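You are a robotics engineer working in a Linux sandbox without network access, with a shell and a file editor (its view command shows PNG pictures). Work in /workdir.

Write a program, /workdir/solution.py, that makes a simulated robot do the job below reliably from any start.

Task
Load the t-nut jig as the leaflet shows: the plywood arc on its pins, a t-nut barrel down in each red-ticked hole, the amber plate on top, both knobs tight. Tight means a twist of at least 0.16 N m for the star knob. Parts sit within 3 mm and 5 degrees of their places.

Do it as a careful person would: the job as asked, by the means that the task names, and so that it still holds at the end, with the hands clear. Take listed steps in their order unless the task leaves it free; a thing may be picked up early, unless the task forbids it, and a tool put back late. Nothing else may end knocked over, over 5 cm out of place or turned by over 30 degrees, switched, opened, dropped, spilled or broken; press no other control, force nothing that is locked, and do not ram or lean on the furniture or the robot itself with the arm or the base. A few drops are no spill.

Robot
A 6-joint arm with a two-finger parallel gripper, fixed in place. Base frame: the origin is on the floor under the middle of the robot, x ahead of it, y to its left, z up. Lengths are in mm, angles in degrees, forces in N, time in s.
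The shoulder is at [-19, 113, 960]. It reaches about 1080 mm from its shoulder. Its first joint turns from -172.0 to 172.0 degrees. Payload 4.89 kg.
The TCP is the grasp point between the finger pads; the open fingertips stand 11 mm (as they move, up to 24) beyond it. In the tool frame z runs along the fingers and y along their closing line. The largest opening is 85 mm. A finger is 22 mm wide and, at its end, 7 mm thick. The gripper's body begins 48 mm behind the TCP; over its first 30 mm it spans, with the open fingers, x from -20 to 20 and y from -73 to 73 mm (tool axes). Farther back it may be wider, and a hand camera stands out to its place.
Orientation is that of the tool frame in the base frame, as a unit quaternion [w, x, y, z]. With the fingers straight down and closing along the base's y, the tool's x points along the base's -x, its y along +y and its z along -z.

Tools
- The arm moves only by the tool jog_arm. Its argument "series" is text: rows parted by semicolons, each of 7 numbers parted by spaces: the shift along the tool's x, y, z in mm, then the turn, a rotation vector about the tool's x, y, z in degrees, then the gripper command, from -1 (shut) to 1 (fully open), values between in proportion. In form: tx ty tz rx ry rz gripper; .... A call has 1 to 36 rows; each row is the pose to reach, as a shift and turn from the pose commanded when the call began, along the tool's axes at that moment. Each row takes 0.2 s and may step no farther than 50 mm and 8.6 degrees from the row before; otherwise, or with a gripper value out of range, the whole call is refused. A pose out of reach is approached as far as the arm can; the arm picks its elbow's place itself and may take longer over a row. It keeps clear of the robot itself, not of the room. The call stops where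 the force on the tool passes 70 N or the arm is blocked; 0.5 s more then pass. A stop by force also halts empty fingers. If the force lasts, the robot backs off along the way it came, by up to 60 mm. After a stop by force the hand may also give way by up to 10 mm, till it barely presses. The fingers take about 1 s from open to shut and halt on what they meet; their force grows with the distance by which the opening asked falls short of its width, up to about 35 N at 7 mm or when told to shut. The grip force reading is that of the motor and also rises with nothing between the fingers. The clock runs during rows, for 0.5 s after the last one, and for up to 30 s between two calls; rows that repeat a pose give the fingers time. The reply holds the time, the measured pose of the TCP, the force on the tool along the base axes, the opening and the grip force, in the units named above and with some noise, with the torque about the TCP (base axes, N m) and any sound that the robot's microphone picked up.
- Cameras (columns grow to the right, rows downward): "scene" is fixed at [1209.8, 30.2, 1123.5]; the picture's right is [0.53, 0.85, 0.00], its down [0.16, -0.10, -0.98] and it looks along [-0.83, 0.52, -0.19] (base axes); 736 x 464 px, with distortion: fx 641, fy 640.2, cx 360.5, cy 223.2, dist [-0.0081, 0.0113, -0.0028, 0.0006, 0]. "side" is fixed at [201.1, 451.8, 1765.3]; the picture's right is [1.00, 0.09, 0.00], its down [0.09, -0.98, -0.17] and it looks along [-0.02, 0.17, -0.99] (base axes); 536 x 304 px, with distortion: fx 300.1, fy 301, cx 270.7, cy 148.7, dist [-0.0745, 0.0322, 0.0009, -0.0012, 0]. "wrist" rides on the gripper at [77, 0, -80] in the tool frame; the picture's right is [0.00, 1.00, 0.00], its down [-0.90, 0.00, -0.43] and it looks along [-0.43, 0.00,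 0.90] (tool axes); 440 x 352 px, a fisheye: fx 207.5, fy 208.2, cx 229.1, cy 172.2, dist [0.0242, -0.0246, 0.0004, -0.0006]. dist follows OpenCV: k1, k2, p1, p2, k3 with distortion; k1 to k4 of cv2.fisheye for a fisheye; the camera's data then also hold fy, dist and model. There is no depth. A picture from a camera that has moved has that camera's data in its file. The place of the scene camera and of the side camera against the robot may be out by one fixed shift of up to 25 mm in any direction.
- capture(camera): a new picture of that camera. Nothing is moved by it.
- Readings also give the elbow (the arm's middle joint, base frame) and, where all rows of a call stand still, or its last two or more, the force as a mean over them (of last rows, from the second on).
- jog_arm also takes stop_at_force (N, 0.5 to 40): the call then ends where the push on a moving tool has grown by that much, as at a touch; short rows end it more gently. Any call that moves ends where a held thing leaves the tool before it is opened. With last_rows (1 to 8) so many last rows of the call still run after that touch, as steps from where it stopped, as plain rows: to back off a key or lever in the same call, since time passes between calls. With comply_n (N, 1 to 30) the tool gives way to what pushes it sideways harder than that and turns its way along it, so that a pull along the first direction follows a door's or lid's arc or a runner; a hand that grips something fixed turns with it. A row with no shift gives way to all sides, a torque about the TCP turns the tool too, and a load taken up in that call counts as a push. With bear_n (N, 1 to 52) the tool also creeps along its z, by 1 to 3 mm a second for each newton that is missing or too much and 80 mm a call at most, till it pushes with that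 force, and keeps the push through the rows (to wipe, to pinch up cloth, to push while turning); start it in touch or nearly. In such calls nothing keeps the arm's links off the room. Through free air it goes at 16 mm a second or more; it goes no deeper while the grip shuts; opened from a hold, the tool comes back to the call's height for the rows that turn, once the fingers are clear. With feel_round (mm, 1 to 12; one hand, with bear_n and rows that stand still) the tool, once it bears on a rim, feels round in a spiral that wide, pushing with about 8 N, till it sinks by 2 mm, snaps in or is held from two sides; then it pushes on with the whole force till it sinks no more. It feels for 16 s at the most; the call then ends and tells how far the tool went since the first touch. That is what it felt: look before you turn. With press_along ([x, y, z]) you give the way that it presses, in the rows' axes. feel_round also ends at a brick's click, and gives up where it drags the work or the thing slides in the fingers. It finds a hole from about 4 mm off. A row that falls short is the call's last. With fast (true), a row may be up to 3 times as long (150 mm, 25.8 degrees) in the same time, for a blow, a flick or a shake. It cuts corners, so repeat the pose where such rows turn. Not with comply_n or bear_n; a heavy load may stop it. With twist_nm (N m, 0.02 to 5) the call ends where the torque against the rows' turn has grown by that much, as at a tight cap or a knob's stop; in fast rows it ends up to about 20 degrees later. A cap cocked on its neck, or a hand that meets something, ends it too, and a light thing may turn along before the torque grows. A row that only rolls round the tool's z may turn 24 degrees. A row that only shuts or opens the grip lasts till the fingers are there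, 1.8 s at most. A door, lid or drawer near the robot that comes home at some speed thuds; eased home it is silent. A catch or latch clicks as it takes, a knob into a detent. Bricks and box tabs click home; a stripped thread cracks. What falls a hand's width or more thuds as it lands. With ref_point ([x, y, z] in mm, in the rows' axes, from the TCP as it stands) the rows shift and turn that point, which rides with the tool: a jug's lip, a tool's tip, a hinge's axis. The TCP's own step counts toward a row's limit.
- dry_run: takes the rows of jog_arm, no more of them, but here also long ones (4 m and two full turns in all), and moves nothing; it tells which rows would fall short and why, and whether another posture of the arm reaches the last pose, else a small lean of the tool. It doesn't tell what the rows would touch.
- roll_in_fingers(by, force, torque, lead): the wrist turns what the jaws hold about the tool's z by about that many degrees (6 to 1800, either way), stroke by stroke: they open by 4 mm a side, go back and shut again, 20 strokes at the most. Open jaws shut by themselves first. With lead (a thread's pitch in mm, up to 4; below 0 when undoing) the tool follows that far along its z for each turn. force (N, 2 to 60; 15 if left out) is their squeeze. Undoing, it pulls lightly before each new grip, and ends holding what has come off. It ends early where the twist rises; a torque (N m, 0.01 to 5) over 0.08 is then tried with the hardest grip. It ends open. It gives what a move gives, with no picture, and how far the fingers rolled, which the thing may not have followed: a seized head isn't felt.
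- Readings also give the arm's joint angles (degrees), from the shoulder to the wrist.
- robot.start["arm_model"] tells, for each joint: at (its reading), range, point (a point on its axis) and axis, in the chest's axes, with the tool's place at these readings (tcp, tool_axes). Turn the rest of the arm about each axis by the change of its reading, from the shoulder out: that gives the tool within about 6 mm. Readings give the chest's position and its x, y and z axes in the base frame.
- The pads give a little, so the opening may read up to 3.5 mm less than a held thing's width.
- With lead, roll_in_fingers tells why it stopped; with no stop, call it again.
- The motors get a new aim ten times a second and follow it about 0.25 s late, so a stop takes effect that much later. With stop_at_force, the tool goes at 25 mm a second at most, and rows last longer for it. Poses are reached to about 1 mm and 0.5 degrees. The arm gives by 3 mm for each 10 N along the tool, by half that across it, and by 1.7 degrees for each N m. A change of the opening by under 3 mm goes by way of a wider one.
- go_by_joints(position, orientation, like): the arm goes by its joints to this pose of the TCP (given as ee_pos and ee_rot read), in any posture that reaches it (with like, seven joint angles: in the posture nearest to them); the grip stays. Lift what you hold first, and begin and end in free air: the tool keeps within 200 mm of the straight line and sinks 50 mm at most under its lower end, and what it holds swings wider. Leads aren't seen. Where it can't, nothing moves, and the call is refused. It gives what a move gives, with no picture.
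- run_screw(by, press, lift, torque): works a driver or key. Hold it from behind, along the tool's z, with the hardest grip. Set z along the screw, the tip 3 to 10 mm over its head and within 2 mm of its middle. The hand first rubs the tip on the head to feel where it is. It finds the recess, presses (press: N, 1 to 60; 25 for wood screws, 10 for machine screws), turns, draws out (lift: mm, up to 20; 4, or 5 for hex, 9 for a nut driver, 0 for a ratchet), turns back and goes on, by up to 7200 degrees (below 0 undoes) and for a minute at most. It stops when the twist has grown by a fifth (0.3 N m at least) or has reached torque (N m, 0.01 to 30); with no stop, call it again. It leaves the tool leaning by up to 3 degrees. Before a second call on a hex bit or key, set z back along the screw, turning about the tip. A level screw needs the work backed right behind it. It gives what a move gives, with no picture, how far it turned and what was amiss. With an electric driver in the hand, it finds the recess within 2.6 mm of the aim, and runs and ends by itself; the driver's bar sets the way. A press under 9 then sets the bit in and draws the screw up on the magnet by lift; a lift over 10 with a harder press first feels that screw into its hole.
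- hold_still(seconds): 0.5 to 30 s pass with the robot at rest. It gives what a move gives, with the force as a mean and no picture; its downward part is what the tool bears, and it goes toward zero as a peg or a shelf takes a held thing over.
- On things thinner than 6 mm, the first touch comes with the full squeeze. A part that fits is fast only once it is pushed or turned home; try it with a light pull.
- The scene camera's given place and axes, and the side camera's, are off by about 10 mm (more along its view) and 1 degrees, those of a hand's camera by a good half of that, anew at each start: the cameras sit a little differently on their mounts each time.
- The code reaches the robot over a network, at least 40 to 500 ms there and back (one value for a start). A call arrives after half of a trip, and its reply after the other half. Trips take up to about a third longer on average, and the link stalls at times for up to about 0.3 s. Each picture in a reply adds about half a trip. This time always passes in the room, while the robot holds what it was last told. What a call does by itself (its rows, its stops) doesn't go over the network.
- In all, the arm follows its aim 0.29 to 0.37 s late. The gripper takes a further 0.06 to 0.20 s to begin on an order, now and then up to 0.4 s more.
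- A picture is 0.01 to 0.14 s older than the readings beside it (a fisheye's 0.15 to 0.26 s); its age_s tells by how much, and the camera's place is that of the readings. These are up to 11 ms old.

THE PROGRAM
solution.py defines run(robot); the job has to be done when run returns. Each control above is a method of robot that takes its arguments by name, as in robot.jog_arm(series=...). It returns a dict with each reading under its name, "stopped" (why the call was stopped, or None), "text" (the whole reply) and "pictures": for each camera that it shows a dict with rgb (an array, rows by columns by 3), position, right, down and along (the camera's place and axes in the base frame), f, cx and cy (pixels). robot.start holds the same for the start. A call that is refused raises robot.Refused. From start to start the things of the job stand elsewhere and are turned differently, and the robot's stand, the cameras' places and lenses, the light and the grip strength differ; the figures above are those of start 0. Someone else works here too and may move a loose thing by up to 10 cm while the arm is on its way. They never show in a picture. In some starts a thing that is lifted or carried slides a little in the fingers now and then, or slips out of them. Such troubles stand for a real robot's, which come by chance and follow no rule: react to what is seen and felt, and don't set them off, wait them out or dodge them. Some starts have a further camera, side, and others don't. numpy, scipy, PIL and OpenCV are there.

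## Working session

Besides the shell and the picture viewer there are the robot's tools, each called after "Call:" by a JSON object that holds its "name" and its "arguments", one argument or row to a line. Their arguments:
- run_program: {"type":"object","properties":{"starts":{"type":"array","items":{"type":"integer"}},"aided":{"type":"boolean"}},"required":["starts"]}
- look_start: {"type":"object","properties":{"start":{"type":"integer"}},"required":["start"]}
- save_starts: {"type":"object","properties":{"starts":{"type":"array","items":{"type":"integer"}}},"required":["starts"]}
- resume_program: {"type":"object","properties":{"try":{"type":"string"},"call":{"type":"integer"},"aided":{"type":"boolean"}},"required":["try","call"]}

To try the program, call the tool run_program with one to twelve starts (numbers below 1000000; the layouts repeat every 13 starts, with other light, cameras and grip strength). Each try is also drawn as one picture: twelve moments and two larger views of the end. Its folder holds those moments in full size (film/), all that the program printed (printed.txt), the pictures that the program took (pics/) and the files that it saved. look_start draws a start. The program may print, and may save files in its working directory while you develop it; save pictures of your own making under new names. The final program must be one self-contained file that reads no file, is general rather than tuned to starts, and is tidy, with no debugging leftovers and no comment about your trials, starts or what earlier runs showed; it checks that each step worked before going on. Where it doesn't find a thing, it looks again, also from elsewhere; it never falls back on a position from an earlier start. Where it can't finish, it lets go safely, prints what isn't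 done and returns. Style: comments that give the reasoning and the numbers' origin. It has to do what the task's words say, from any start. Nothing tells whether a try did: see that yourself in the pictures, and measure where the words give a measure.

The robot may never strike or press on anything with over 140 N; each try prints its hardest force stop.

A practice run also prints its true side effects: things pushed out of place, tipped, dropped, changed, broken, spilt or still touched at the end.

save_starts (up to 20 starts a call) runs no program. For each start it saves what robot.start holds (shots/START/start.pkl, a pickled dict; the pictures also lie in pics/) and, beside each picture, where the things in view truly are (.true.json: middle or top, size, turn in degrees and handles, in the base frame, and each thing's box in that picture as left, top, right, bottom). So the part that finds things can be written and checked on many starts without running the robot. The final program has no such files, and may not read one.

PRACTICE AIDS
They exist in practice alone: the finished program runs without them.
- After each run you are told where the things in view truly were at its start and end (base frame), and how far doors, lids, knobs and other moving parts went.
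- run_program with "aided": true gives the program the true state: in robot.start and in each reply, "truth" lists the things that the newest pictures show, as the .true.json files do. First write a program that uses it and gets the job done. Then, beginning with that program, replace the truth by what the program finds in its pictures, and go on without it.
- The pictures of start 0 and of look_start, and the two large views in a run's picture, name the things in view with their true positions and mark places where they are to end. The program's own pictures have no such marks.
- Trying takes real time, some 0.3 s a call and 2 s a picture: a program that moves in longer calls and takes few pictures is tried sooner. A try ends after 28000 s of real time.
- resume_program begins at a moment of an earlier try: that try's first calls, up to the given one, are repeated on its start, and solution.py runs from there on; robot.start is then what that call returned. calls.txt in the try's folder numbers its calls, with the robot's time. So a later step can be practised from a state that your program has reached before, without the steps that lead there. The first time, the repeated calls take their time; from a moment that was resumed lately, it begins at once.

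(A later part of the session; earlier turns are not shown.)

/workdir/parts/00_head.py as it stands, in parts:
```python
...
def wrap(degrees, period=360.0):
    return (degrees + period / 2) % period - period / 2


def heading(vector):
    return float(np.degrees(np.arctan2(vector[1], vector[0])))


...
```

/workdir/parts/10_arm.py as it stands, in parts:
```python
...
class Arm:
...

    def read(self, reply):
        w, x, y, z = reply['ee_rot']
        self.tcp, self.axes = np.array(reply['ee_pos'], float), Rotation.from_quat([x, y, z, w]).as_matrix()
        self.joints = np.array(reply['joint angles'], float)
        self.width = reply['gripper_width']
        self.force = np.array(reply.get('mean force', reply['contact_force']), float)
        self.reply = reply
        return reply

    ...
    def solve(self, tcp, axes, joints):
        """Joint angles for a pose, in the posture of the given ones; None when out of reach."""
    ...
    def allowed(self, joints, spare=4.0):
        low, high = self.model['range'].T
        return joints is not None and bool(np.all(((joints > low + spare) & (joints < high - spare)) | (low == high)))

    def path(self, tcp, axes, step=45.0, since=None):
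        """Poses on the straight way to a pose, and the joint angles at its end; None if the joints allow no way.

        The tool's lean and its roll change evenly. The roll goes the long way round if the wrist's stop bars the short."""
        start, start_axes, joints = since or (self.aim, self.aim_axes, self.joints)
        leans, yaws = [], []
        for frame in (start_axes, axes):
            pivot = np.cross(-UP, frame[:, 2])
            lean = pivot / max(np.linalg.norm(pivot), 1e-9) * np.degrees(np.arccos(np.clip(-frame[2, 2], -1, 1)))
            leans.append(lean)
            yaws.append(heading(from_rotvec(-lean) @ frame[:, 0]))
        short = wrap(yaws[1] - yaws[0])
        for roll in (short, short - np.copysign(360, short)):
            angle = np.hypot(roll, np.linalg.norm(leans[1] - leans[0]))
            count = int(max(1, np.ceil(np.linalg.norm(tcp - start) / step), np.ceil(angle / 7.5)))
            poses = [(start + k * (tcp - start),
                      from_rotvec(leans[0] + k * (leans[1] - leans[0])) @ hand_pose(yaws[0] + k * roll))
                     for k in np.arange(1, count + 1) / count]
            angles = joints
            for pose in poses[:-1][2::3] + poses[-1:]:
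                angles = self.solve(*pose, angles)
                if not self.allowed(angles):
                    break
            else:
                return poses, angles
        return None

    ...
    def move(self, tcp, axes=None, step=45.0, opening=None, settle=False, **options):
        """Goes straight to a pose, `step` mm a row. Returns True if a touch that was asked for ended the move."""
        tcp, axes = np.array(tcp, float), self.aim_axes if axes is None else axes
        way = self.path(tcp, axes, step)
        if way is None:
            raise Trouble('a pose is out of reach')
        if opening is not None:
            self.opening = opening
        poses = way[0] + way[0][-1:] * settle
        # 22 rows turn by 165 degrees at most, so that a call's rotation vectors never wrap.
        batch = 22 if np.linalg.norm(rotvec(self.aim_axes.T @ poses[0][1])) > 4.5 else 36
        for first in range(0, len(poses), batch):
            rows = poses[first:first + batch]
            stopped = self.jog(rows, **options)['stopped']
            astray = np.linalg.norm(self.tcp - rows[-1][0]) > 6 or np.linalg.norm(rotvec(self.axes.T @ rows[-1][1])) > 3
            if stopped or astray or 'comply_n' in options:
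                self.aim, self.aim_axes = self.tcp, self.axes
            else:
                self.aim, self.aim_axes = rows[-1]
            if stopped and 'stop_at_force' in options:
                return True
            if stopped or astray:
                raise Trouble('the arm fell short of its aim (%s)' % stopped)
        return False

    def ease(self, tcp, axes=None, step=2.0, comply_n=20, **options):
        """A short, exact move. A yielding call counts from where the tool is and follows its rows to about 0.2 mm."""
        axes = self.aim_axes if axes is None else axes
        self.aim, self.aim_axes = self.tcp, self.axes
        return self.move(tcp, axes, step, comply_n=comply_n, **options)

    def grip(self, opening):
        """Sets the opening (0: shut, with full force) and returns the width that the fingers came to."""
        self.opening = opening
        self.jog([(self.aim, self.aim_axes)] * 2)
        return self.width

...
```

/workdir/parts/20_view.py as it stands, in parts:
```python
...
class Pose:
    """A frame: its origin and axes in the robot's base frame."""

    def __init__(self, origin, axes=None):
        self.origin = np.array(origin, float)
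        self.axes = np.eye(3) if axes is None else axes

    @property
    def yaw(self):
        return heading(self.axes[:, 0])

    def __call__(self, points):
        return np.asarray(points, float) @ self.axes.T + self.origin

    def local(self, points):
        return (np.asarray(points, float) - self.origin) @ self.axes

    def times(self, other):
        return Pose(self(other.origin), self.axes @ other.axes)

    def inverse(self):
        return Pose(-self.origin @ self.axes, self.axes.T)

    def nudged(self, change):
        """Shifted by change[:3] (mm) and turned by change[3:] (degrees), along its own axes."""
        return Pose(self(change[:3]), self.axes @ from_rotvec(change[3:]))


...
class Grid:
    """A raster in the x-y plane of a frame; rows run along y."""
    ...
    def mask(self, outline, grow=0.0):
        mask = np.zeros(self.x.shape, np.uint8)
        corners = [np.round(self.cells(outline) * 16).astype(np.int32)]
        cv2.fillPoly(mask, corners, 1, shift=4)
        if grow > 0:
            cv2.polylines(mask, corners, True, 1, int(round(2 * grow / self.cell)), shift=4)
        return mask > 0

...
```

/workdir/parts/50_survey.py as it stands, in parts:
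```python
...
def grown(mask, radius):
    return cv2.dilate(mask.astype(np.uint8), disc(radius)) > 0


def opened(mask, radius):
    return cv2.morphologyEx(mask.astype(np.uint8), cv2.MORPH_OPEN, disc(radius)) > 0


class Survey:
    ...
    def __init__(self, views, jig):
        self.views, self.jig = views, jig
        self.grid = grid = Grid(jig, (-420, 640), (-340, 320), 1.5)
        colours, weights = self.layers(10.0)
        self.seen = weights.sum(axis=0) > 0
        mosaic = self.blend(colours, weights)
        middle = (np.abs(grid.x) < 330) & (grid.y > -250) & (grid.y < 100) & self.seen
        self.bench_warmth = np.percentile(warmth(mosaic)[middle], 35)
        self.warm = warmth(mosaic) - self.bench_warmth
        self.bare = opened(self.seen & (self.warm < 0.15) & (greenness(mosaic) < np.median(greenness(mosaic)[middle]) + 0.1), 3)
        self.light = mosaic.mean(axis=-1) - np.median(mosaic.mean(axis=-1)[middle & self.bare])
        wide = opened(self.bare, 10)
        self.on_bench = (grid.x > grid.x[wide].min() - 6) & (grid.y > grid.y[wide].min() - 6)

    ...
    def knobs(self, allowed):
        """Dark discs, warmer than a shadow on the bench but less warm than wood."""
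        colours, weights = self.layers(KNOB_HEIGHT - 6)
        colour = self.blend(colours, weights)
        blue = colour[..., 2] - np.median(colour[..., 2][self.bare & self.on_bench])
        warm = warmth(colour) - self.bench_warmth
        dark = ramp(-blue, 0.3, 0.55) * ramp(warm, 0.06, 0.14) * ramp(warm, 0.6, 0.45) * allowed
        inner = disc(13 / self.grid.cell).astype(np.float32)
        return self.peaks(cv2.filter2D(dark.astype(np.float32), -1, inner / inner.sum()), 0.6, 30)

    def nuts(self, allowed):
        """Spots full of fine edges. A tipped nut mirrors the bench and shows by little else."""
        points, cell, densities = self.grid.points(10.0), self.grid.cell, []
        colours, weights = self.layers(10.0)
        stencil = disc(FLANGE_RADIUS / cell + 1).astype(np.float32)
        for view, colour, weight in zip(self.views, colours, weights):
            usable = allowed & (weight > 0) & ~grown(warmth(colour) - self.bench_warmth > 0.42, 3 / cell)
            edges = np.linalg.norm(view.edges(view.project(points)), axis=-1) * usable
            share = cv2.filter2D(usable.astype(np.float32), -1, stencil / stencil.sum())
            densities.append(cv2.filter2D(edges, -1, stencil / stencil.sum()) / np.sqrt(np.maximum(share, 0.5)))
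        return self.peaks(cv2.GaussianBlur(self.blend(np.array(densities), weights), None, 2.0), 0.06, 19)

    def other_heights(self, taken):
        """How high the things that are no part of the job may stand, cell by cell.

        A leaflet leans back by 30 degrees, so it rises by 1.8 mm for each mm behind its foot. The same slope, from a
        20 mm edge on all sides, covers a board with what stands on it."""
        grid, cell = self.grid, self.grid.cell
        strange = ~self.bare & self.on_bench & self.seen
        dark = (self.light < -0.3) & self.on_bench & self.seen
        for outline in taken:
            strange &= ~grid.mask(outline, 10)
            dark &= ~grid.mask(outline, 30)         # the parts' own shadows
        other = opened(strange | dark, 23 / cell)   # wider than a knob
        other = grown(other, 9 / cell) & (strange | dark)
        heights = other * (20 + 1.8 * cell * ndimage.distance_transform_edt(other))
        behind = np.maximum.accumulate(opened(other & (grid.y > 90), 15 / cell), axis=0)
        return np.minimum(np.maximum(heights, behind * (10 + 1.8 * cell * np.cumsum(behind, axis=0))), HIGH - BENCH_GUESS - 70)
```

View /workdir/v/n.png

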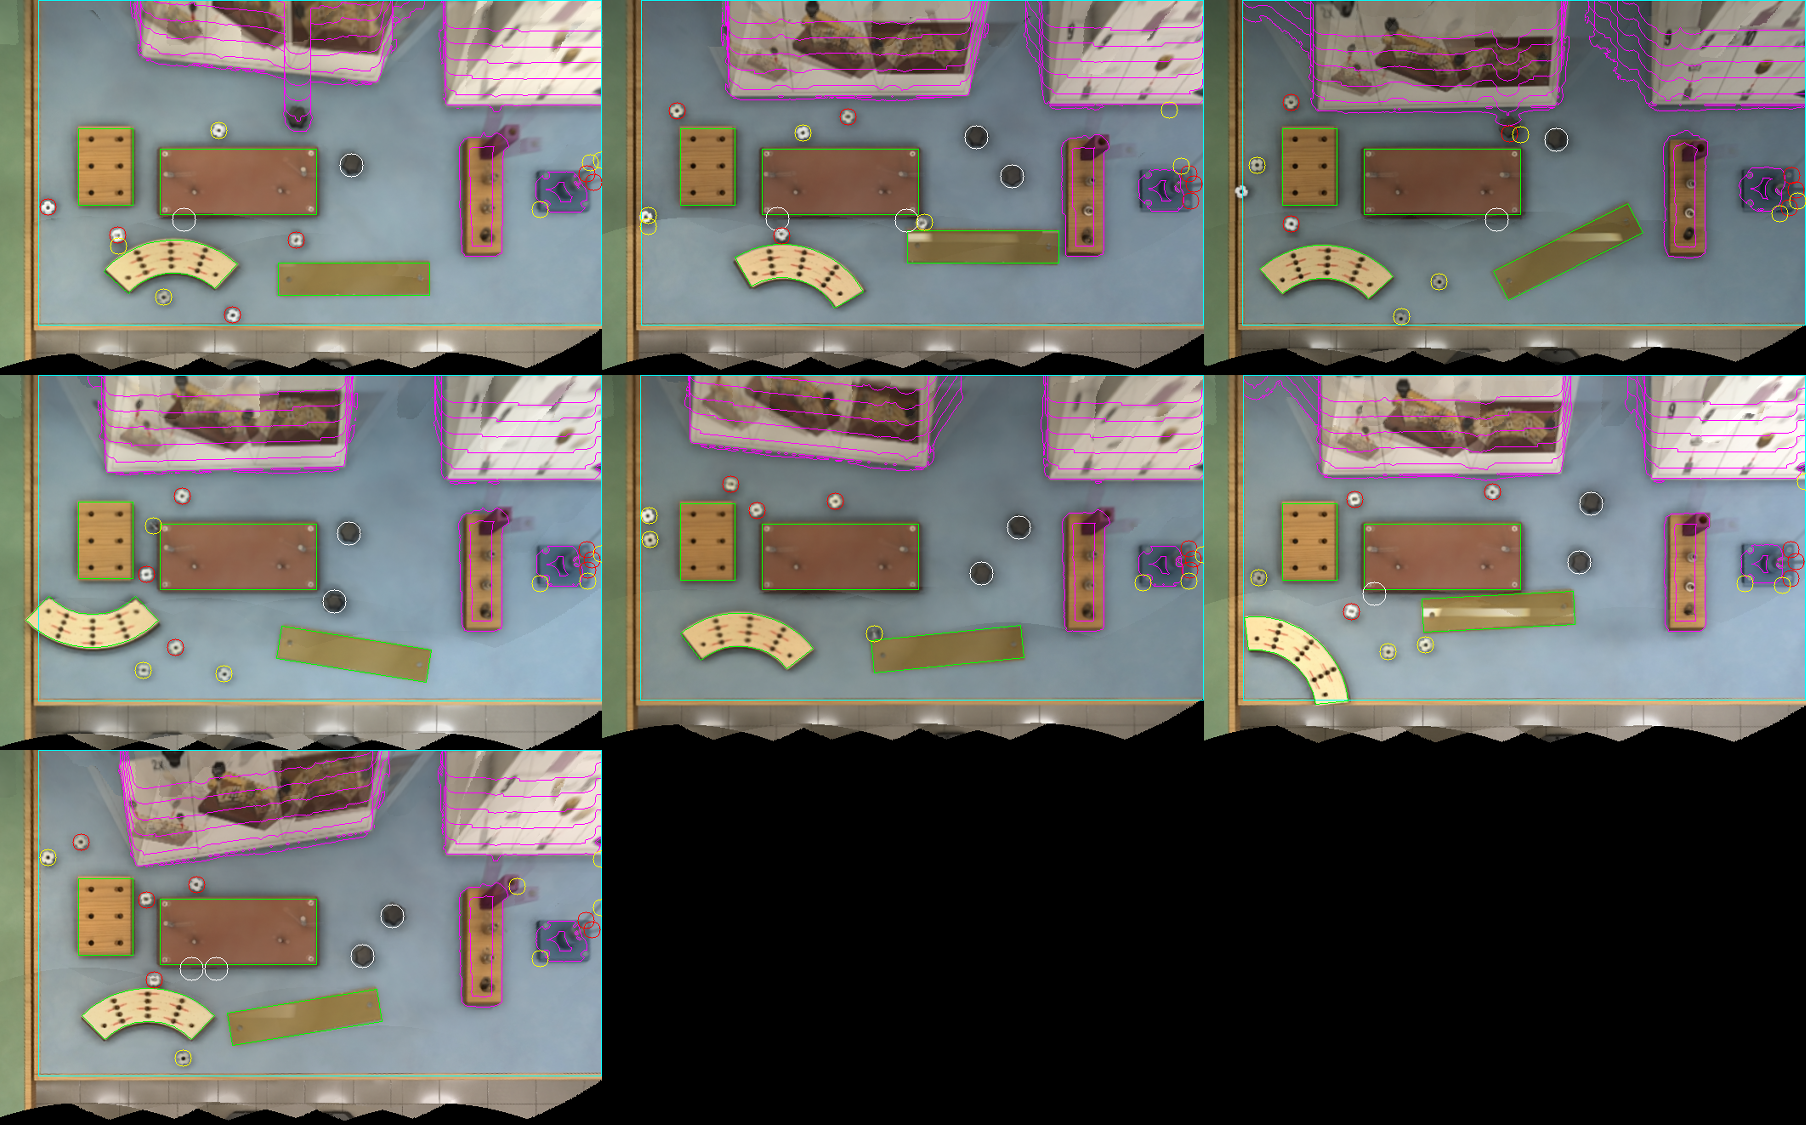

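```bash
cd /workdir; python3 - <<'E'
p='/workdir/parts/50_survey.py'; s=open(p).read()
a=s.index('        strange = ~self.bare & self.on_bench'); b=s.index('        heights = other *')
s=s[:a]+'''        strange = ~self.bare & self.on_bench & self.seen
        for outline in taken:
            strange &= ~grid.mask(outline, 10)
        other = grown(opened(strange, 23 / cell), 9 / cell) & strange       # what is wider than a knob, corners and all
'''+s[b:]
s=s.replace("Grid(jig, (-420, 640), (-340, 320), 1.5)","Grid(jig, (-420, 600), (-330, 300), 1.5)")
s=s.replace("(grid.x > grid.x[wide].min() - 6) & (grid.y > grid.y[wide].min() - 6)","(grid.x > grid.x[wide].min() - 10) & (grid.y > grid.y[wide].min() - 10)   # with its wooden edge")
s=s.replace("cv2.filter2D(dark.astype(np.float32), -1, inner / inner.sum()), 0.6, 30)","cv2.filter2D(dark.astype(np.float32), -1, inner / inner.sum()), 0.7, 30)")
s=s.replace("None, 2.0), 0.06, 19)","None, 2.0), 0.12, 21)")
open(p,'w').write(s)

p='/workdir/parts/10_arm.py'; s=open(p).read()
a=s.index('    def ease('); b=s.index('    def grip(')
s=s[:a]+'''    def ease(self, tcp, step=2.0, comply_n=20, **options):
        """A short, exact shift. A yielding call counts from where the tool is and follows its rows to about 0.2 mm,
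        as long as it has no turn to make."""
        self.aim, self.aim_axes = self.tcp, self.axes
        return self.move(tcp, self.axes, step, comply_n=comply_n, **options)

'''+s[b:]
s=s.replace('''    def path(self''','''    def posture(self, tool, bend=12.0):
        """Joint angles for a tool pose, or None. An elbow bent by less than `bend` degrees is too near the reach's end."""
        seed = self.joints.copy()
        seed[0] += wrap(heading(tool.origin) - heading(self.tcp))
        seed[3] = max(seed[3], 40.0)
        joints = self.solve(tool.origin, tool.axes, seed)
        if joints is None or joints[3] < bend:
            return None
        joints[6] = wrap(joints[6])
        return joints if self.allowed(joints, 5.0) else None

    def path(self''')
s=s.replace('''    def read(self, reply):''','''    @property
    def tool(self):
        return Pose(self.tcp, self.axes)

    def read(self, reply):''')
s=s.replace('''            if stopped and 'stop_at_force' in options:
                return True
''','''            if stopped and 'stop_at_force' in options and 'force' in stopped + 'push':
                return True
''') if False else s
open(p,'w').write(s)
E
grep -h "stopped\|down" runs/010_start0/printed.txt | cut -c1-220 | head -12
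```

```text
down [150.2 779.9 790.9] F [1.1, -0.3, 0.4] [-0.04, -0.09, 0.07] w 62.3 34.3 t 28.1 stopped in row 7: the force on the tool changed by as much a []
    true 2 arc down [150.0, 766.0, 777.0] 0.0 1
down [150.1 798.8 801.3] F [0.0, 0.2, 2.0] [0.01, 0.0, -0.01] w 21.6 34.9 t 55.4 stopped in row 10: the force on the tool changed by as much  []
    true 6 nut down [150.0, 799.0, 774.0] 40.0 1
down [150.4 773.3 801.1] F [-0.1, 0.1, 1.9] [-0.01, 0.05, 0.0] w 21.3 34.6 t 81.0 stopped in row 10: the force on the tool changed by as much  []
    true 10 nut down [150.0, 773.0, 774.0] 159.0 0
    true 10 nut down [150.0, 798.0, 774.0] 40.0 0
down [195.3 751.5 796.8] F [-0.7, -1.1, 1.8] [-0.06, 0.04, 0.04] w 0.2 25.0 t 110.7  []
down [149.8 772.9 805.4] F [-0.2, -0.5, 1.7] [0.03, 0.04, -0.01] w 57.9 33.0 t 142.3 stopped in row 14: the force on the tool changed by as much  []
    true 19 plate down [150.0, 773.0, 786.0] -180.0 0
down [266.1 773.  836.9] F [-0.8, -0.1, 1.0] [-0.02, 0.02, 0.01] w 34.8 34.6 t 170.5 stopped in row 7: the force on the tool changed by as much a []
    true 23 knob down [266.0, 773.0, 812.0] 60.0 0
```

```bash
cd /workdir; ls; ls parts dev runs | head -100; wc -l parts/*.py; cat parts/00_head.py parts/05_parts.py parts/10_arm.py
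```

```text
dev
parts
pics
runs
shots
solution.py
start0
v
dev:
base.py
c0.pkl
f1.py
f2.py
g.py
lay.py
logger.py
mont.py
motion0.py
motion1.py
r.py
s1.py
s2.py
s3.py
s4.py
s5.py
t1.py
t2.py
t3.py
testlib.py
vis0.py

parts:
00_head.py
05_parts.py
10_arm.py
20_view.py
30_jig.py
40_fit.py
50_survey.py

runs:
002_start1
004_start0
005_start0
006_start0
007_start0
008_start0
009_start0
010_start0
011_start0
011_start1
012_start14
012_start15
012_start16
012_start17
012_start18
012_start19
012_start20
012_start21
012_start22
012_start23
012_start24
012_start25
   69 parts/00_head.py
   30 parts/05_parts.py
  144 parts/10_arm.py
  209 parts/20_view.py
  129 parts/30_jig.py
  207 parts/40_fit.py
  113 parts/50_survey.py
  901 total
import itertools

import cv2
import numpy as np
from scipy import ndimage
from scipy.optimize import least_squares, minimize
from scipy.spatial.transform import Rotation

UP = np.array([0.0, 0.0, 1.0])


class Trouble(Exception):
    """A step did not go as planned; the caller looks again or gives up."""


def turn(axis, degrees):
    return Rotation.from_euler(axis, degrees, degrees=True).as_matrix()


def rotvec(matrix):
    return Rotation.from_matrix(matrix).as_rotvec(degrees=True)


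def from_rotvec(vector):
    return Rotation.from_rotvec(vector, degrees=True).as_matrix()


def wrap(degrees, period=360.0):
    return (degrees + period / 2) % period - period / 2


def heading(vector):
    return float(np.degrees(np.arctan2(vector[1], vector[0])))


def unit(degrees):
    """The level unit vector with this heading."""
    return np.array([np.cos(np.radians(degrees)), np.sin(np.radians(degrees)), 0.0])


def at_height(point, z):
    return np.array([point[0], point[1], z], float)


def apart(a, b):
    """Level distance between two points."""
    return float(np.hypot(a[0] - b[0], a[1] - b[1]))


def hand_pose(yaw, lean=0.0):
    """Fingers down with the camera on the side that yaw points to; a positive lean lifts the camera."""
    x = unit(yaw)
    return np.column_stack([x, np.cross(-UP, x), -UP]) @ turn('y', lean)


def finger_reach(opening):
    """How far the fingertips stand beyond the TCP: the fingers swing on 57.5 mm links (11 mm open, 24 mm shut)."""
    return np.sqrt(57.5 ** 2 - (opening / 2 - 5.7) ** 2) - 33.3


def hand_boxes(opening):
    """The gripper as boxes in the tool frame (x, y and z ranges), sized on its outline in the hand camera's picture."""
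    tip, half = finger_reach(opening), opening / 2
    finger = [((-11, 11), (half, half + 7.5), (tip - 38, tip)),             # pad
              ((-11, 11), (half, half + 16), (tip - 45, tip - 17)),         # its back
              ((-14, 14), (half - 1, half + 32), (tip - 60, tip - 42)),     # links
              ((-20, 20), (half - 1, max(half + 32, 64)), (-100, tip - 58))]
    mirrored = [(x, (-y[1], -y[0]), z) for x, y, z in finger]
    return finger + mirrored + [((-32, 32), (-42, 42), (-130, -62))]


# ------------------------------------------------------------------------------------------------ the kit
# Sizes in mm, triangulated from hand-camera pictures of the parts. The jig's frame has its origin on the bench under
# the middle of the base, x along the base and y toward the studs' side.

BENCH_GUESS = 740.0                     # only aims the first look; the height is then measured
HIGH = BENCH_GUESS + 340                # the leaflets, 265 tall, are the tallest things on the bench
CAMERA = np.array([77.0, 0.0, -80.0])   # the hand camera in the tool frame, as far as aiming it needs
BASE_SIZE, BASE_TOP = (276.0, 116.0), 18.0
SCREW_RADIUS = 4.75
SCREWS = np.array([[x, y, BASE_TOP] for x in (-128.0, 128.0) for y in (-48.0, 48.0)])
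PINS = np.array([[x, -16.85, BASE_TOP + 12.5] for x in (-76.95, 76.95)])        # their domed tops
STUDS = np.array([[x, 12.0, BASE_TOP + 42.0] for x in (-116.0, 116.0)])         # their tops

# The arc's frame lies in its underside, where the jig's origin falls once it sits on its pins.
ARC_THICK, ARC_CENTRE = 15.0, np.array([0.0, -119.1, 0.0])
ARC_RADII, ARC_HALF_ANGLE, HOLE_RADIUS = (108.0, 166.5), 45.0, 4.4
HOLE_ANGLES = np.repeat([-22.5, 0.0, 22.5], 4)
HOLE_RADII = np.tile(119.1 + 12.67 * np.arange(4), 3)
NUT_HOLES = np.array([ARC_CENTRE + r * unit(90 - a) + ARC_THICK * UP for a, r in zip(HOLE_ANGLES, HOLE_RADII)])
ARC_HOLES = np.vstack([NUT_HOLES, [at_height(pin, ARC_THICK) for pin in PINS]])

PLATE_SIZE, PLATE_THICK = (266.0, 58.0), 10.0
BOARD_SIZE, BOARD_TOP = (96.0, 136.0), 18.0
KNOB_RADIUS, KNOB_HEIGHT = 17.5, 26.0

# A nut's frame lies in the end of its barrel, with z toward the flange.
NUT_HEIGHT, FLANGE_RADIUS, FLANGE_THICK, BARREL_RADIUS, BORE_RADIUS = 15.3, 11.0, 1.5, 4.0, 3.3
TIPPED = 63                             # the tilt of a nut that lies on its flange's rim and its barrel's end


# ------------------------------------------------------------------------------------------------ the arm

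class Arm:
    """Moves the tool to poses in the base frame.

    Rows count from the commanded pose, and the tool scatters round that by about 0.5 mm. So the commanded pose is
    kept here, rather than taken from each reading, which would add the scatter up."""

    def __init__(self, robot):
        self.robot = robot
        start = robot.start
        self.model = {key: np.array(value, float) for key, value in start['arm_model'].items()}
        self.chest, self.chest_axes = np.array(start['chest position']), np.array(start['chest axes']).T
        self.read(start)
        self.aim, self.aim_axes = self.tcp, self.axes
        self.opening = min(self.width, 85.0)

    @property
    def tool(self):
        return Pose(self.tcp, self.axes)

    def read(self, reply):
        w, x, y, z = reply['ee_rot']
        self.tcp, self.axes = np.array(reply['ee_pos'], float), Rotation.from_quat([x, y, z, w]).as_matrix()
        self.joints = np.array(reply['joint angles'], float)
        self.width = reply['gripper_width']
        self.force = np.array(reply.get('mean force', reply['contact_force']), float)
        self.reply = reply
        return reply

    def chain(self, joints):
        """TCP, tool axes, and each joint's point and axis at these joint angles."""
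        model, axes, shift = self.model, self.chest_axes, self.chest
        points, directions = [], []
        for point, axis, change in zip(model['point'], model['axis'], joints - model['at']):
            points.append(axes @ point + shift)
            directions.append(axes @ axis)
            step = cv2.Rodrigues(axis * np.radians(change))[0]
            axes, shift = axes @ step, shift + axes @ (point - step @ point)
        return axes @ model['tcp'] + shift, axes @ model['tool_axes'].T, np.array(points), np.array(directions)

    def solve(self, tcp, axes, joints):
        """Joint angles for a pose, in the posture of the given ones; None when out of reach."""
        joints = joints.copy()
        for _ in range(25):
            now, now_axes, points, directions = self.chain(joints)
            # An error of 1 rad weighs like 300 mm.
            error = np.r_[tcp - now, 300 * cv2.Rodrigues(axes @ now_axes.T)[0].ravel()]
            if np.linalg.norm(error) < 1.0:
                return joints
            jacobian = np.hstack([np.cross(directions, now - points), 300 * directions]).T
            step = np.degrees(jacobian.T @ np.linalg.solve(jacobian @ jacobian.T + 25 * np.eye(6), error))
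            joints += step * min(1.0, 20 / np.abs(step).max())
        return None

    def allowed(self, joints, spare=4.0):
        low, high = self.model['range'].T
        return joints is not None and bool(np.all(((joints > low + spare) & (joints < high - spare)) | (low == high)))

    def posture(self, tool, bend=12.0):
        """Joint angles for a tool pose, or None. An elbow bent by less than `bend` degrees is too near the reach's end."""
        seed = self.joints.copy()
        seed[0] += wrap(heading(tool.origin) - heading(self.tcp))
        seed[3] = max(seed[3], 40.0)
        joints = self.solve(tool.origin, tool.axes, seed)
        if joints is None or joints[3] < bend:
            return None
        joints[6] = wrap(joints[6])
        return joints if self.allowed(joints, 5.0) else None

    def path(self, tcp, axes, step=45.0, since=None):
        """Poses on the straight way to a pose, and the joint angles at its end; None if the joints allow no way.

        The tool's lean and its roll change evenly. The roll goes the long way round if the wrist's stop bars the short."""
        start, start_axes, joints = since or (self.aim, self.aim_axes, self.joints)
        leans, yaws = [], []
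        for frame in (start_axes, axes):
            pivot = np.cross(-UP, frame[:, 2])
            lean = pivot / max(np.linalg.norm(pivot), 1e-9) * np.degrees(np.arccos(np.clip(-frame[2, 2], -1, 1)))
            leans.append(lean)
            yaws.append(heading(from_rotvec(-lean) @ frame[:, 0]))
        short = wrap(yaws[1] - yaws[0])
        for roll in (short, short - np.copysign(360, short)):
            angle = np.hypot(roll, np.linalg.norm(leans[1] - leans[0]))
            count = int(max(1, np.ceil(np.linalg.norm(tcp - start) / step), np.ceil(angle / 7.5)))
            poses = [(start + k * (tcp - start),
                      from_rotvec(leans[0] + k * (leans[1] - leans[0])) @ hand_pose(yaws[0] + k * roll))
                     for k in np.arange(1, count + 1) / count]
            angles = joints
            for pose in poses[:-1][2::3] + poses[-1:]:
                angles = self.solve(*pose, angles)
                if not self.allowed(angles):
                    break
            else:
                return poses, angles
        return None

    def jog(self, poses, **options):
        grip = np.clip(self.opening / 42.5 - 1, -1, 1)
        rows = [np.r_[self.aim_axes.T @ (tcp - self.aim), rotvec(self.aim_axes.T @ axes), grip] for tcp, axes in poses]
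        series = '; '.join(' '.join('%.3f' % value for value in row) for row in rows)
        return self.read(self.robot.jog_arm(series=series, **options))

    def move(self, tcp, axes=None, step=45.0, opening=None, settle=False, **options):
        """Goes straight to a pose, `step` mm a row. Returns True if a touch that was asked for ended the move."""
        tcp, axes = np.array(tcp, float), self.aim_axes if axes is None else axes
        way = self.path(tcp, axes, step)
        if way is None:
            raise Trouble('a pose is out of reach')
        if opening is not None:
            self.opening = opening
        poses = way[0] + way[0][-1:] * settle
        # 22 rows turn by 165 degrees at most, so that a call's rotation vectors never wrap.
        batch = 22 if np.linalg.norm(rotvec(self.aim_axes.T @ poses[0][1])) > 4.5 else 36
        for first in range(0, len(poses), batch):
            rows = poses[first:first + batch]
            stopped = self.jog(rows, **options)['stopped']
            astray = np.linalg.norm(self.tcp - rows[-1][0]) > 6 or np.linalg.norm(rotvec(self.axes.T @ rows[-1][1])) > 3
            if stopped or astray or 'comply_n' in options:
                self.aim, self.aim_axes = self.tcp, self.axes
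            else:
                self.aim, self.aim_axes = rows[-1]
            if stopped and 'stop_at_force' in options:
                return True
            if stopped or astray:
                raise Trouble('the arm fell short of its aim (%s)' % stopped)
        return False

    def ease(self, tcp, step=2.0, comply_n=20, **options):
        """A short, exact shift. A yielding call counts from where the tool is and follows its rows to about 0.2 mm,
        as long as it has no turn to make."""
        self.aim, self.aim_axes = self.tcp, self.axes
        return self.move(tcp, self.axes, step, comply_n=comply_n, **options)

    def grip(self, opening):
        """Sets the opening (0: shut, with full force) and returns the width that the fingers came to."""
        self.opening = opening
        self.jog([(self.aim, self.aim_axes)] * 2)
        return self.width

    def rest(self, seconds=0.5):
        return self.read(self.robot.hold_still(seconds=seconds))
```

```bash
cd /workdir; cat parts/20_view.py parts/30_jig.py
```

```text
# ------------------------------------------------------------------------------------------------ pictures

class Pose:
    """A frame: its origin and axes in the robot's base frame."""

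    def __init__(self, origin, axes=None):
        self.origin = np.array(origin, float)
        self.axes = np.eye(3) if axes is None else axes

    @property
    def yaw(self):
        return heading(self.axes[:, 0])

    def __call__(self, points):
        return np.asarray(points, float) @ self.axes.T + self.origin

    def local(self, points):
        return (np.asarray(points, float) - self.origin) @ self.axes

    def times(self, other):
        return Pose(self(other.origin), self.axes @ other.axes)

    def inverse(self):
        return Pose(-self.origin @ self.axes, self.axes.T)

    def nudged(self, change):
        """Shifted by change[:3] (mm) and turned by change[3:] (degrees), along its own axes."""
        return Pose(self(change[:3]), self.axes @ from_rotvec(change[3:]))


def level(origin, yaw):
    return Pose(origin, turn('z', yaw))


class View:
    """A picture with its camera. Colours are read as logarithms, so that light and colour cast only add to them."""

    def __init__(self, picture, mount=np.zeros(6)):
        u, _, vt = np.linalg.svd(np.column_stack([picture['right'], picture['down'], picture['along']]))
        self.given = Pose(picture['position'], u @ vt)
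        self.camera = self.given.nudged(mount)
        self.focal = np.array([picture['f'], picture.get('fy', picture['f'])])
        self.centre = np.array([picture['cx'], picture['cy']])
        self.dist = np.r_[picture.get('dist', []), np.zeros(5)]
        self.fisheye = picture.get('model') == 'fisheye'
        self.rgb = np.asarray(picture['rgb'])[..., :3].astype(np.float32)
        rows, columns = np.indices(self.rgb.shape[:2])
        self.usable = np.ones(self.rgb.shape[:2], np.float32)
        self.crests = None
        if self.fisheye:    # its image circle ends about 1.08 focal lengths from the middle
            self.usable[np.hypot(columns - self.centre[0], rows - self.centre[1]) > 1.03 * self.focal[0]] = 0

    def project(self, points):
        q, k = self.camera.local(points), self.dist
        if self.fisheye:
            r = np.hypot(q[..., 0], q[..., 1]) + 1e-9
            angle = np.minimum(np.arctan2(r, q[..., 2]), 1.5)
            a = angle ** 2
            bent = angle * (1 + a * (k[0] + a * (k[1] + a * (k[2] + a * k[3]))))
            return q[..., :2] * (bent / r)[..., None] * self.focal + self.centre
        depth = np.maximum(q[..., 2], 1.0)
        x, y = np.clip(q[..., 0] / depth, -1.5, 1.5), np.clip(q[..., 1] / depth, -1.5, 1.5)
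        a = x * x + y * y
        gain = 1 + a * (k[0] + a * (k[1] + a * k[4]))
        return np.stack([x * gain + 2 * k[2] * x * y + k[3] * (a + 2 * x * x),
                         y * gain + 2 * k[3] * x * y + k[2] * (a + 2 * y * y)], -1) * self.focal + self.centre

    def sample(self, points):
        """The colours at which these points appear, and whether they are in sight."""
        pixels = self.project(points)
        return np.log(pick(self.rgb, pixels) + 8), pick(self.usable, pixels) > 0.99

    def edges(self, pixels):
        """The sharp edges at these pixels: (cos, sin) of twice the direction across them, about 1 long on a clear edge.

        Edges are thinned to their crests, so that a faint one counts nearly like a strong one, and a soft shadow not."""
        if self.crests is None:
            fine = np.log(np.maximum(cv2.resize(self.rgb, None, fx=2, fy=2, interpolation=cv2.INTER_CUBIC), 0) + 8)
            dy, dx = np.gradient(cv2.GaussianBlur(fine, None, 1.3), 0.5, axis=(0, 1))
            cos, sin = (dx * dx - dy * dy).mean(axis=2), 2 * (dx * dy).mean(axis=2)
            steep, angle = np.hypot(cos, sin) ** 0.5, np.arctan2(sin, cos)
            here = np.moveaxis(np.indices(steep.shape)[::-1], 0, -1)
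            across = np.stack([np.cos(angle / 2), np.sin(angle / 2)], -1)
            beside = {k: pick(steep, here + k * across) for k in (-4, -1, 1, 4)}
            rise = np.maximum(steep - (beside[-4] + beside[4]) / 2 - 0.005, 0)          # grain makes up to 0.005 a pixel
            crest = (steep >= beside[-1]) & (steep > beside[1]) & (cv2.resize(self.usable, None, fx=2, fy=2) > 0.99)
            weight = crest * rise / (rise + 0.012)
            field = np.stack([weight * np.cos(angle), weight * np.sin(angle)], -1)
            self.crests = cv2.GaussianBlur(field, None, 1.8) * 1.8 * np.sqrt(2 * np.pi)
        return pick(self.crests, 2 * pixels + 0.5)

    def hide(self, points, margin=1):
        """Marks the outline of a convex body as out of sight. The fisheye bends its edges, hence their middles."""
        points = np.vstack([points, [(a + b) / 2 for a, b in itertools.combinations(points, 2)]])
        outline = cv2.convexHull(np.round(self.project(points)).astype(np.int32))
        cv2.fillPoly(self.usable, [outline], 0)
        cv2.polylines(self.usable, [outline], True, 0, 2 * margin + 1)


def pick(image, pixels):
    """The image's values at an array of pixel places, zero outside it."""
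    flat = pixels.reshape(-1, 2).astype(np.float32)
    padded = np.vstack([flat, np.zeros((-len(flat) % 512, 2), np.float32)]).reshape(-1, 512, 2)
    values = cv2.remap(image, padded, None, cv2.INTER_LINEAR)
    return values.reshape((-1,) + image.shape[2:])[:len(flat)].reshape(pixels.shape[:-1] + image.shape[2:])


def warmth(colour):
    return colour[..., 0] - colour[..., 2]


def redness(colour):
    return colour[..., 0] - colour[..., 1]


def greenness(colour):
    return colour[..., 1] - (colour[..., 0] + colour[..., 2]) / 2


def ramp(value, low, high):
    return np.clip((value - low) / (high - low), 0, 1)


class Grid:
    """A raster in the x-y plane of a frame; rows run along y."""

    def __init__(self, frame, xs, ys, cell):
        self.frame, self.cell, self.low = frame, cell, np.array([xs[0], ys[0]], float)
        self.x, self.y = np.meshgrid(np.arange(xs[0], xs[1] + cell / 2, cell), np.arange(ys[0], ys[1] + cell / 2, cell))

    def points(self, z=0.0):
        return self.frame(np.stack([self.x, self.y, np.full(self.x.shape, z)], -1))

    def place(self, row, column, z=0.0):
        return self.frame([*(self.low + self.cell * np.array([column, row])), z])

    def cells(self, points):
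        """Column and row of these points."""
        return (self.frame.local(points)[..., :2] - self.low) / self.cell

    def mask(self, outline, grow=0.0):
        mask = np.zeros(self.x.shape, np.uint8)
        corners = [np.round(self.cells(outline) * 16).astype(np.int32)]
        cv2.fillPoly(mask, corners, 1, shift=4)
        if grow > 0:
            cv2.polylines(mask, corners, True, 1, int(round(2 * grow / self.cell)), shift=4)
        return mask > 0

    def match(self, image, outline, period, rim=10.0, step=4.0):
        """Where a shape stands out most from the rim round it: the contrast and the shape's pose."""
        reach = self.cell * np.ceil((np.linalg.norm(outline[:, :2], axis=1).max() + rim) / self.cell)
        stencil = Grid(Pose([0, 0, 0]), (-reach, reach), (-reach, reach), self.cell)
        best = (-np.inf, None)
        for yaw in np.arange(0, period, step):
            turned = level([0, 0, 0], yaw)(outline)
            inside = stencil.mask(turned)
            around = stencil.mask(turned, rim) & ~inside
            kernel = (inside / inside.sum() - around / around.sum()).astype(np.float32)
            contrast = cv2.filter2D(image.astype(np.float32), -1, kernel, borderType=cv2.BORDER_REPLICATE)
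            row, column = np.unravel_index(contrast.argmax(), contrast.shape)
            if contrast[row, column] > best[0]:
                best = (float(contrast[row, column]), level(self.place(row, column), self.frame.yaw + yaw))
        return best


def rectangle(size):
    return np.array([[-1, -1, 0], [1, -1, 0], [1, 1, 0], [-1, 1, 0]]) * np.r_[size, 0] / 2


def circle(radius, count=24, z=0.0):
    return np.array([radius * unit(angle) + z * UP for angle in np.arange(count) * 360 / count])


def arc_outline(count=25):
    angles = np.linspace(-ARC_HALF_ANGLE, ARC_HALF_ANGLE, count)
    return np.array([ARC_CENTRE + r * unit(90 - side * a) for r, side in zip(ARC_RADII, (1, -1)) for a in angles])


def corners(box):
    return np.array(list(itertools.product(*box)), float)


def spot(view, pose, radius, measure, reach):
    """The middle of a round spot that lies in a frame's x-y plane near its origin, and how far it stands out.

    The spot is where `measure` is high. Its own shading must not pull the middle aside, so the measure is cut off
    at about half of the spot's contrast before the centroid is taken. Returns (None, 0) when out of sight."""
    span = reach + radius + 4
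    grid = Grid(pose, (-span, span), (-span, span), 0.4)
    colour, seen = view.sample(grid.points())
    value = measure(colour)
    offsets = np.arange(-int((radius + 3.6) / grid.cell), int((radius + 3.6) / grid.cell) + 1) * grid.cell
    r = np.hypot(*np.meshgrid(offsets, offsets))
    disc, ring = r < radius - 0.5, (r > radius + 1.2) & (r < radius + 3.6)
    contrast = cv2.filter2D(value, -1, (disc / disc.sum() - ring / ring.sum()).astype(np.float32))
    whole = cv2.filter2D((~seen).astype(np.float32), -1, (r < radius + 2.5).astype(np.float32)) < 0.5
    contrast[~whole | (np.hypot(grid.x, grid.y) > reach)] = 0
    best = np.unravel_index(contrast.argmax(), contrast.shape)
    if contrast[best] <= 0:
        return None, 0.0
    x, y = grid.x[best], grid.y[best]
    for _ in range(3):
        r = np.hypot(grid.x - x, grid.y - y)
        ground = np.median(value[seen & (r > radius + 1.2) & (r < radius + 3.6)])
        weight = ramp(value - ground, 0.2 * contrast[best], 0.6 * contrast[best]) * ramp(radius + 2.2 - r, 0, 1) + 1e-9
        x, y = (weight * grid.x).sum() / weight.sum(), (weight * grid.y).sum() / weight.sum()
    return pose([x, y, 0]), float(contrast[best])


# ------------------------------------------------------------------------------------------------ finding the jig

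def spot_base(view, around, reach, cell):
    """The best match for the jig's base in a picture: the largest step in redness on the bench is its red-brown top."""
    grid = Grid(Pose(at_height(around, BENCH_GUESS + BASE_TOP)), (-reach, reach), (-reach, reach), cell)
    colour, seen = view.sample(grid.points())
    if not seen.any():
        return 0.0, None
    red = redness(colour) - np.median(redness(colour)[seen])
    return grid.match(np.clip(red * seen, -0.3, 0.6), rectangle(BASE_SIZE), 180, rim=20, step=cell)


def find_screws(view, jig, reach):
    """The base's grey screw heads in a picture, as (place on the jig, pixel) pairs."""
    found = []
    for screw in SCREWS:
        middle, contrast = spot(view, Pose(jig(screw), jig.axes), SCREW_RADIUS, lambda colour: -redness(colour), reach)
        if contrast > 0.12:
            found.append((screw, view.project(middle)))
    return found


def fit_mount(views, sightings, jig, mount):
    """The camera's true seat on the hand and the jig's pose that explain all sightings, and their errors in pixels."""
    def errors(values):
        pose = level(values[:3], values[3])
        rows = []
        for view, found in zip(views, sightings):
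            view.camera = view.given.nudged(values[4:])
            rows += [view.project(pose(screw)) - pixel for screw, pixel in found]
        return np.array(rows)

    def misfit(values):
        # A sighting is good to 0.2 px. The mount is known to 8 mm and 0.7 degrees, the bench's height to about 15 mm.
        prior = np.r_[values[4:7] / 8, values[7:] / 0.7, (values[2] - BENCH_GUESS) / 15]
        return np.r_[errors(values).ravel() / 0.2, prior]

    values = least_squares(misfit, np.r_[jig.origin, jig.yaw, mount], loss='soft_l1', f_scale=1.5).x
    return level(values[:3], values[3]), values[4:], np.linalg.norm(errors(values), axis=1)


def face_studs(views, jig):
    """The base's outline and screws are the same after a half turn; the steel of its pins and studs tells which way."""
    steel = np.vstack([PINS - 4 * UP, STUDS - 10 * UP, STUDS - 25 * UP])
    poses = [jig, level(jig.origin, jig.yaw + 180)]
    reds = []
    for pose in poses:
        samples = [view.sample(pose(steel)) for view in views]
        reds.append(np.mean(np.concatenate([redness(colour)[seen] for colour, seen in samples])))
    return poses[int(np.argmin(reds))]


class Eye:
    """The hand camera."""

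    def __init__(self, arm):
        self.arm, self.mount, self.calibrated = arm, np.zeros(6), False

    def look(self):
        self.arm.rest()         # a picture is up to 0.26 s older than its readings
        view = View(self.arm.robot.capture(camera='wrist')['pictures']['wrist'], self.mount)
        view.tool = Pose(self.arm.tcp, self.arm.axes)
        for box in hand_boxes(min(self.arm.width, 85.0)):
            view.hide(view.tool(corners(box)), 2 if self.calibrated else 14)
        return view

    def look_from(self, place, axes):
        """A picture with the camera at this place, or as much nearer to the robot as the arm's reach asks."""
        inward = -unit(heading(place))
        for retreat in range(0, 300, 20):
            tcp = place - axes @ CAMERA + retreat * inward
            if self.arm.path(tcp, axes) is not None:
                break
        self.arm.move(tcp, axes)
        return self.look()

    def find_jig(self):
        """The jig's pose. The start's pictures say where to look first; after that the hand sweeps round the robot."""
        arm, pictures = self.arm, self.arm.robot.start['pictures']
        guesses = (spot_base(View(pictures[name]), arm.chest, 1100, 6)[1] for name in ('side', 'scene') if name in pictures)
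        ahead = heading(arm.tcp)
        sweep = (800 * unit(ahead + swing) for swing in (0, 35, -35, 70, -70, 105, -105, 140, -140))
        for place in itertools.chain((guess.origin for guess in guesses if guess is not None), sweep):
            try:
                self.swing_to(heading(place))
                contrast, pose = spot_base(self.look(), 750 * unit(heading(place)), 450, 5)
                if contrast > 0.2:
                    return self.calibrate(level(pose.origin - BASE_TOP * UP, pose.yaw))
            except Trouble as trouble:
                print('The jig is not there:', trouble)
        raise Trouble('the jig was not found')

    def swing_to(self, bearing):
        """Takes the hand round the robot, high over everything on the bench, to look outward at this bearing."""
        arm = self.arm
        arm.move(at_height(arm.aim, HIGH), opening=85.0)
        now = heading(arm.aim)
        for between in np.linspace(now, bearing, int(abs(bearing - now) / 30) + 2)[1:]:
            arm.move(at_height(640 * unit(between), HIGH), hand_pose(between + 180))

    def calibrate(self, jig):
        """Measures the jig's pose and the camera's seat from the base's four screws.

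        Opposite yaws show the seat's sideways error, leans its error in height, and different heights its tilt."""
        if jig.axes[:, 1] @ jig.origin < 0:
            jig = level(jig.origin, jig.yaw + 180)
        stands = [((0, -130, 380), -90, 0), ((0, -60, 290), -90, 0), ((0, -40, 230), -90, 25), ((0, -170, 200), -90, -25),
                  ((-70, -20, 200), 180, 0), ((90, -20, 200), 180, 20), ((70, -20, 200), 0, 0), ((-90, -20, 200), 0, 20)]
        views, sightings, mount = [], [], np.zeros(6)
        for place, yaw, lean in stands:
            views.append(self.look_from(jig(place), hand_pose(jig.yaw + yaw, lean)))
            views[-1].camera = views[-1].given.nudged(mount)
            if len(views) == 1:
                # Only the real base, at the bench's height, keeps its place and size when seen from elsewhere.
                contrast, pose = spot_base(views[0], jig.origin, 220, 2.5)
                if contrast < 0.2 or apart(pose.origin, jig.origin) > 50:
                    raise Trouble('what looked like the base does not keep its place')
                jig = level(at_height(pose.origin, jig.origin[2]), jig.yaw + wrap(pose.yaw - jig.yaw, 180))
            sightings.append(find_screws(views[-1], jig, 9 if len(views) < 3 else 15))
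            if sum(map(len, sightings)) < 2 * len(views):
                raise Trouble('the base shows no screws')
            jig, mount, errors = fit_mount(views, sightings, jig, mount)
        jig, mount, errors = fit_mount(views, [find_screws(view, jig, 2) for view in views], jig, mount)
        if len(errors) < 14 or np.median(errors) > 0.6:
            raise Trouble('the screws do not fit the base')
        self.mount, self.calibrated = mount, True
        return face_studs(views, jig)
```

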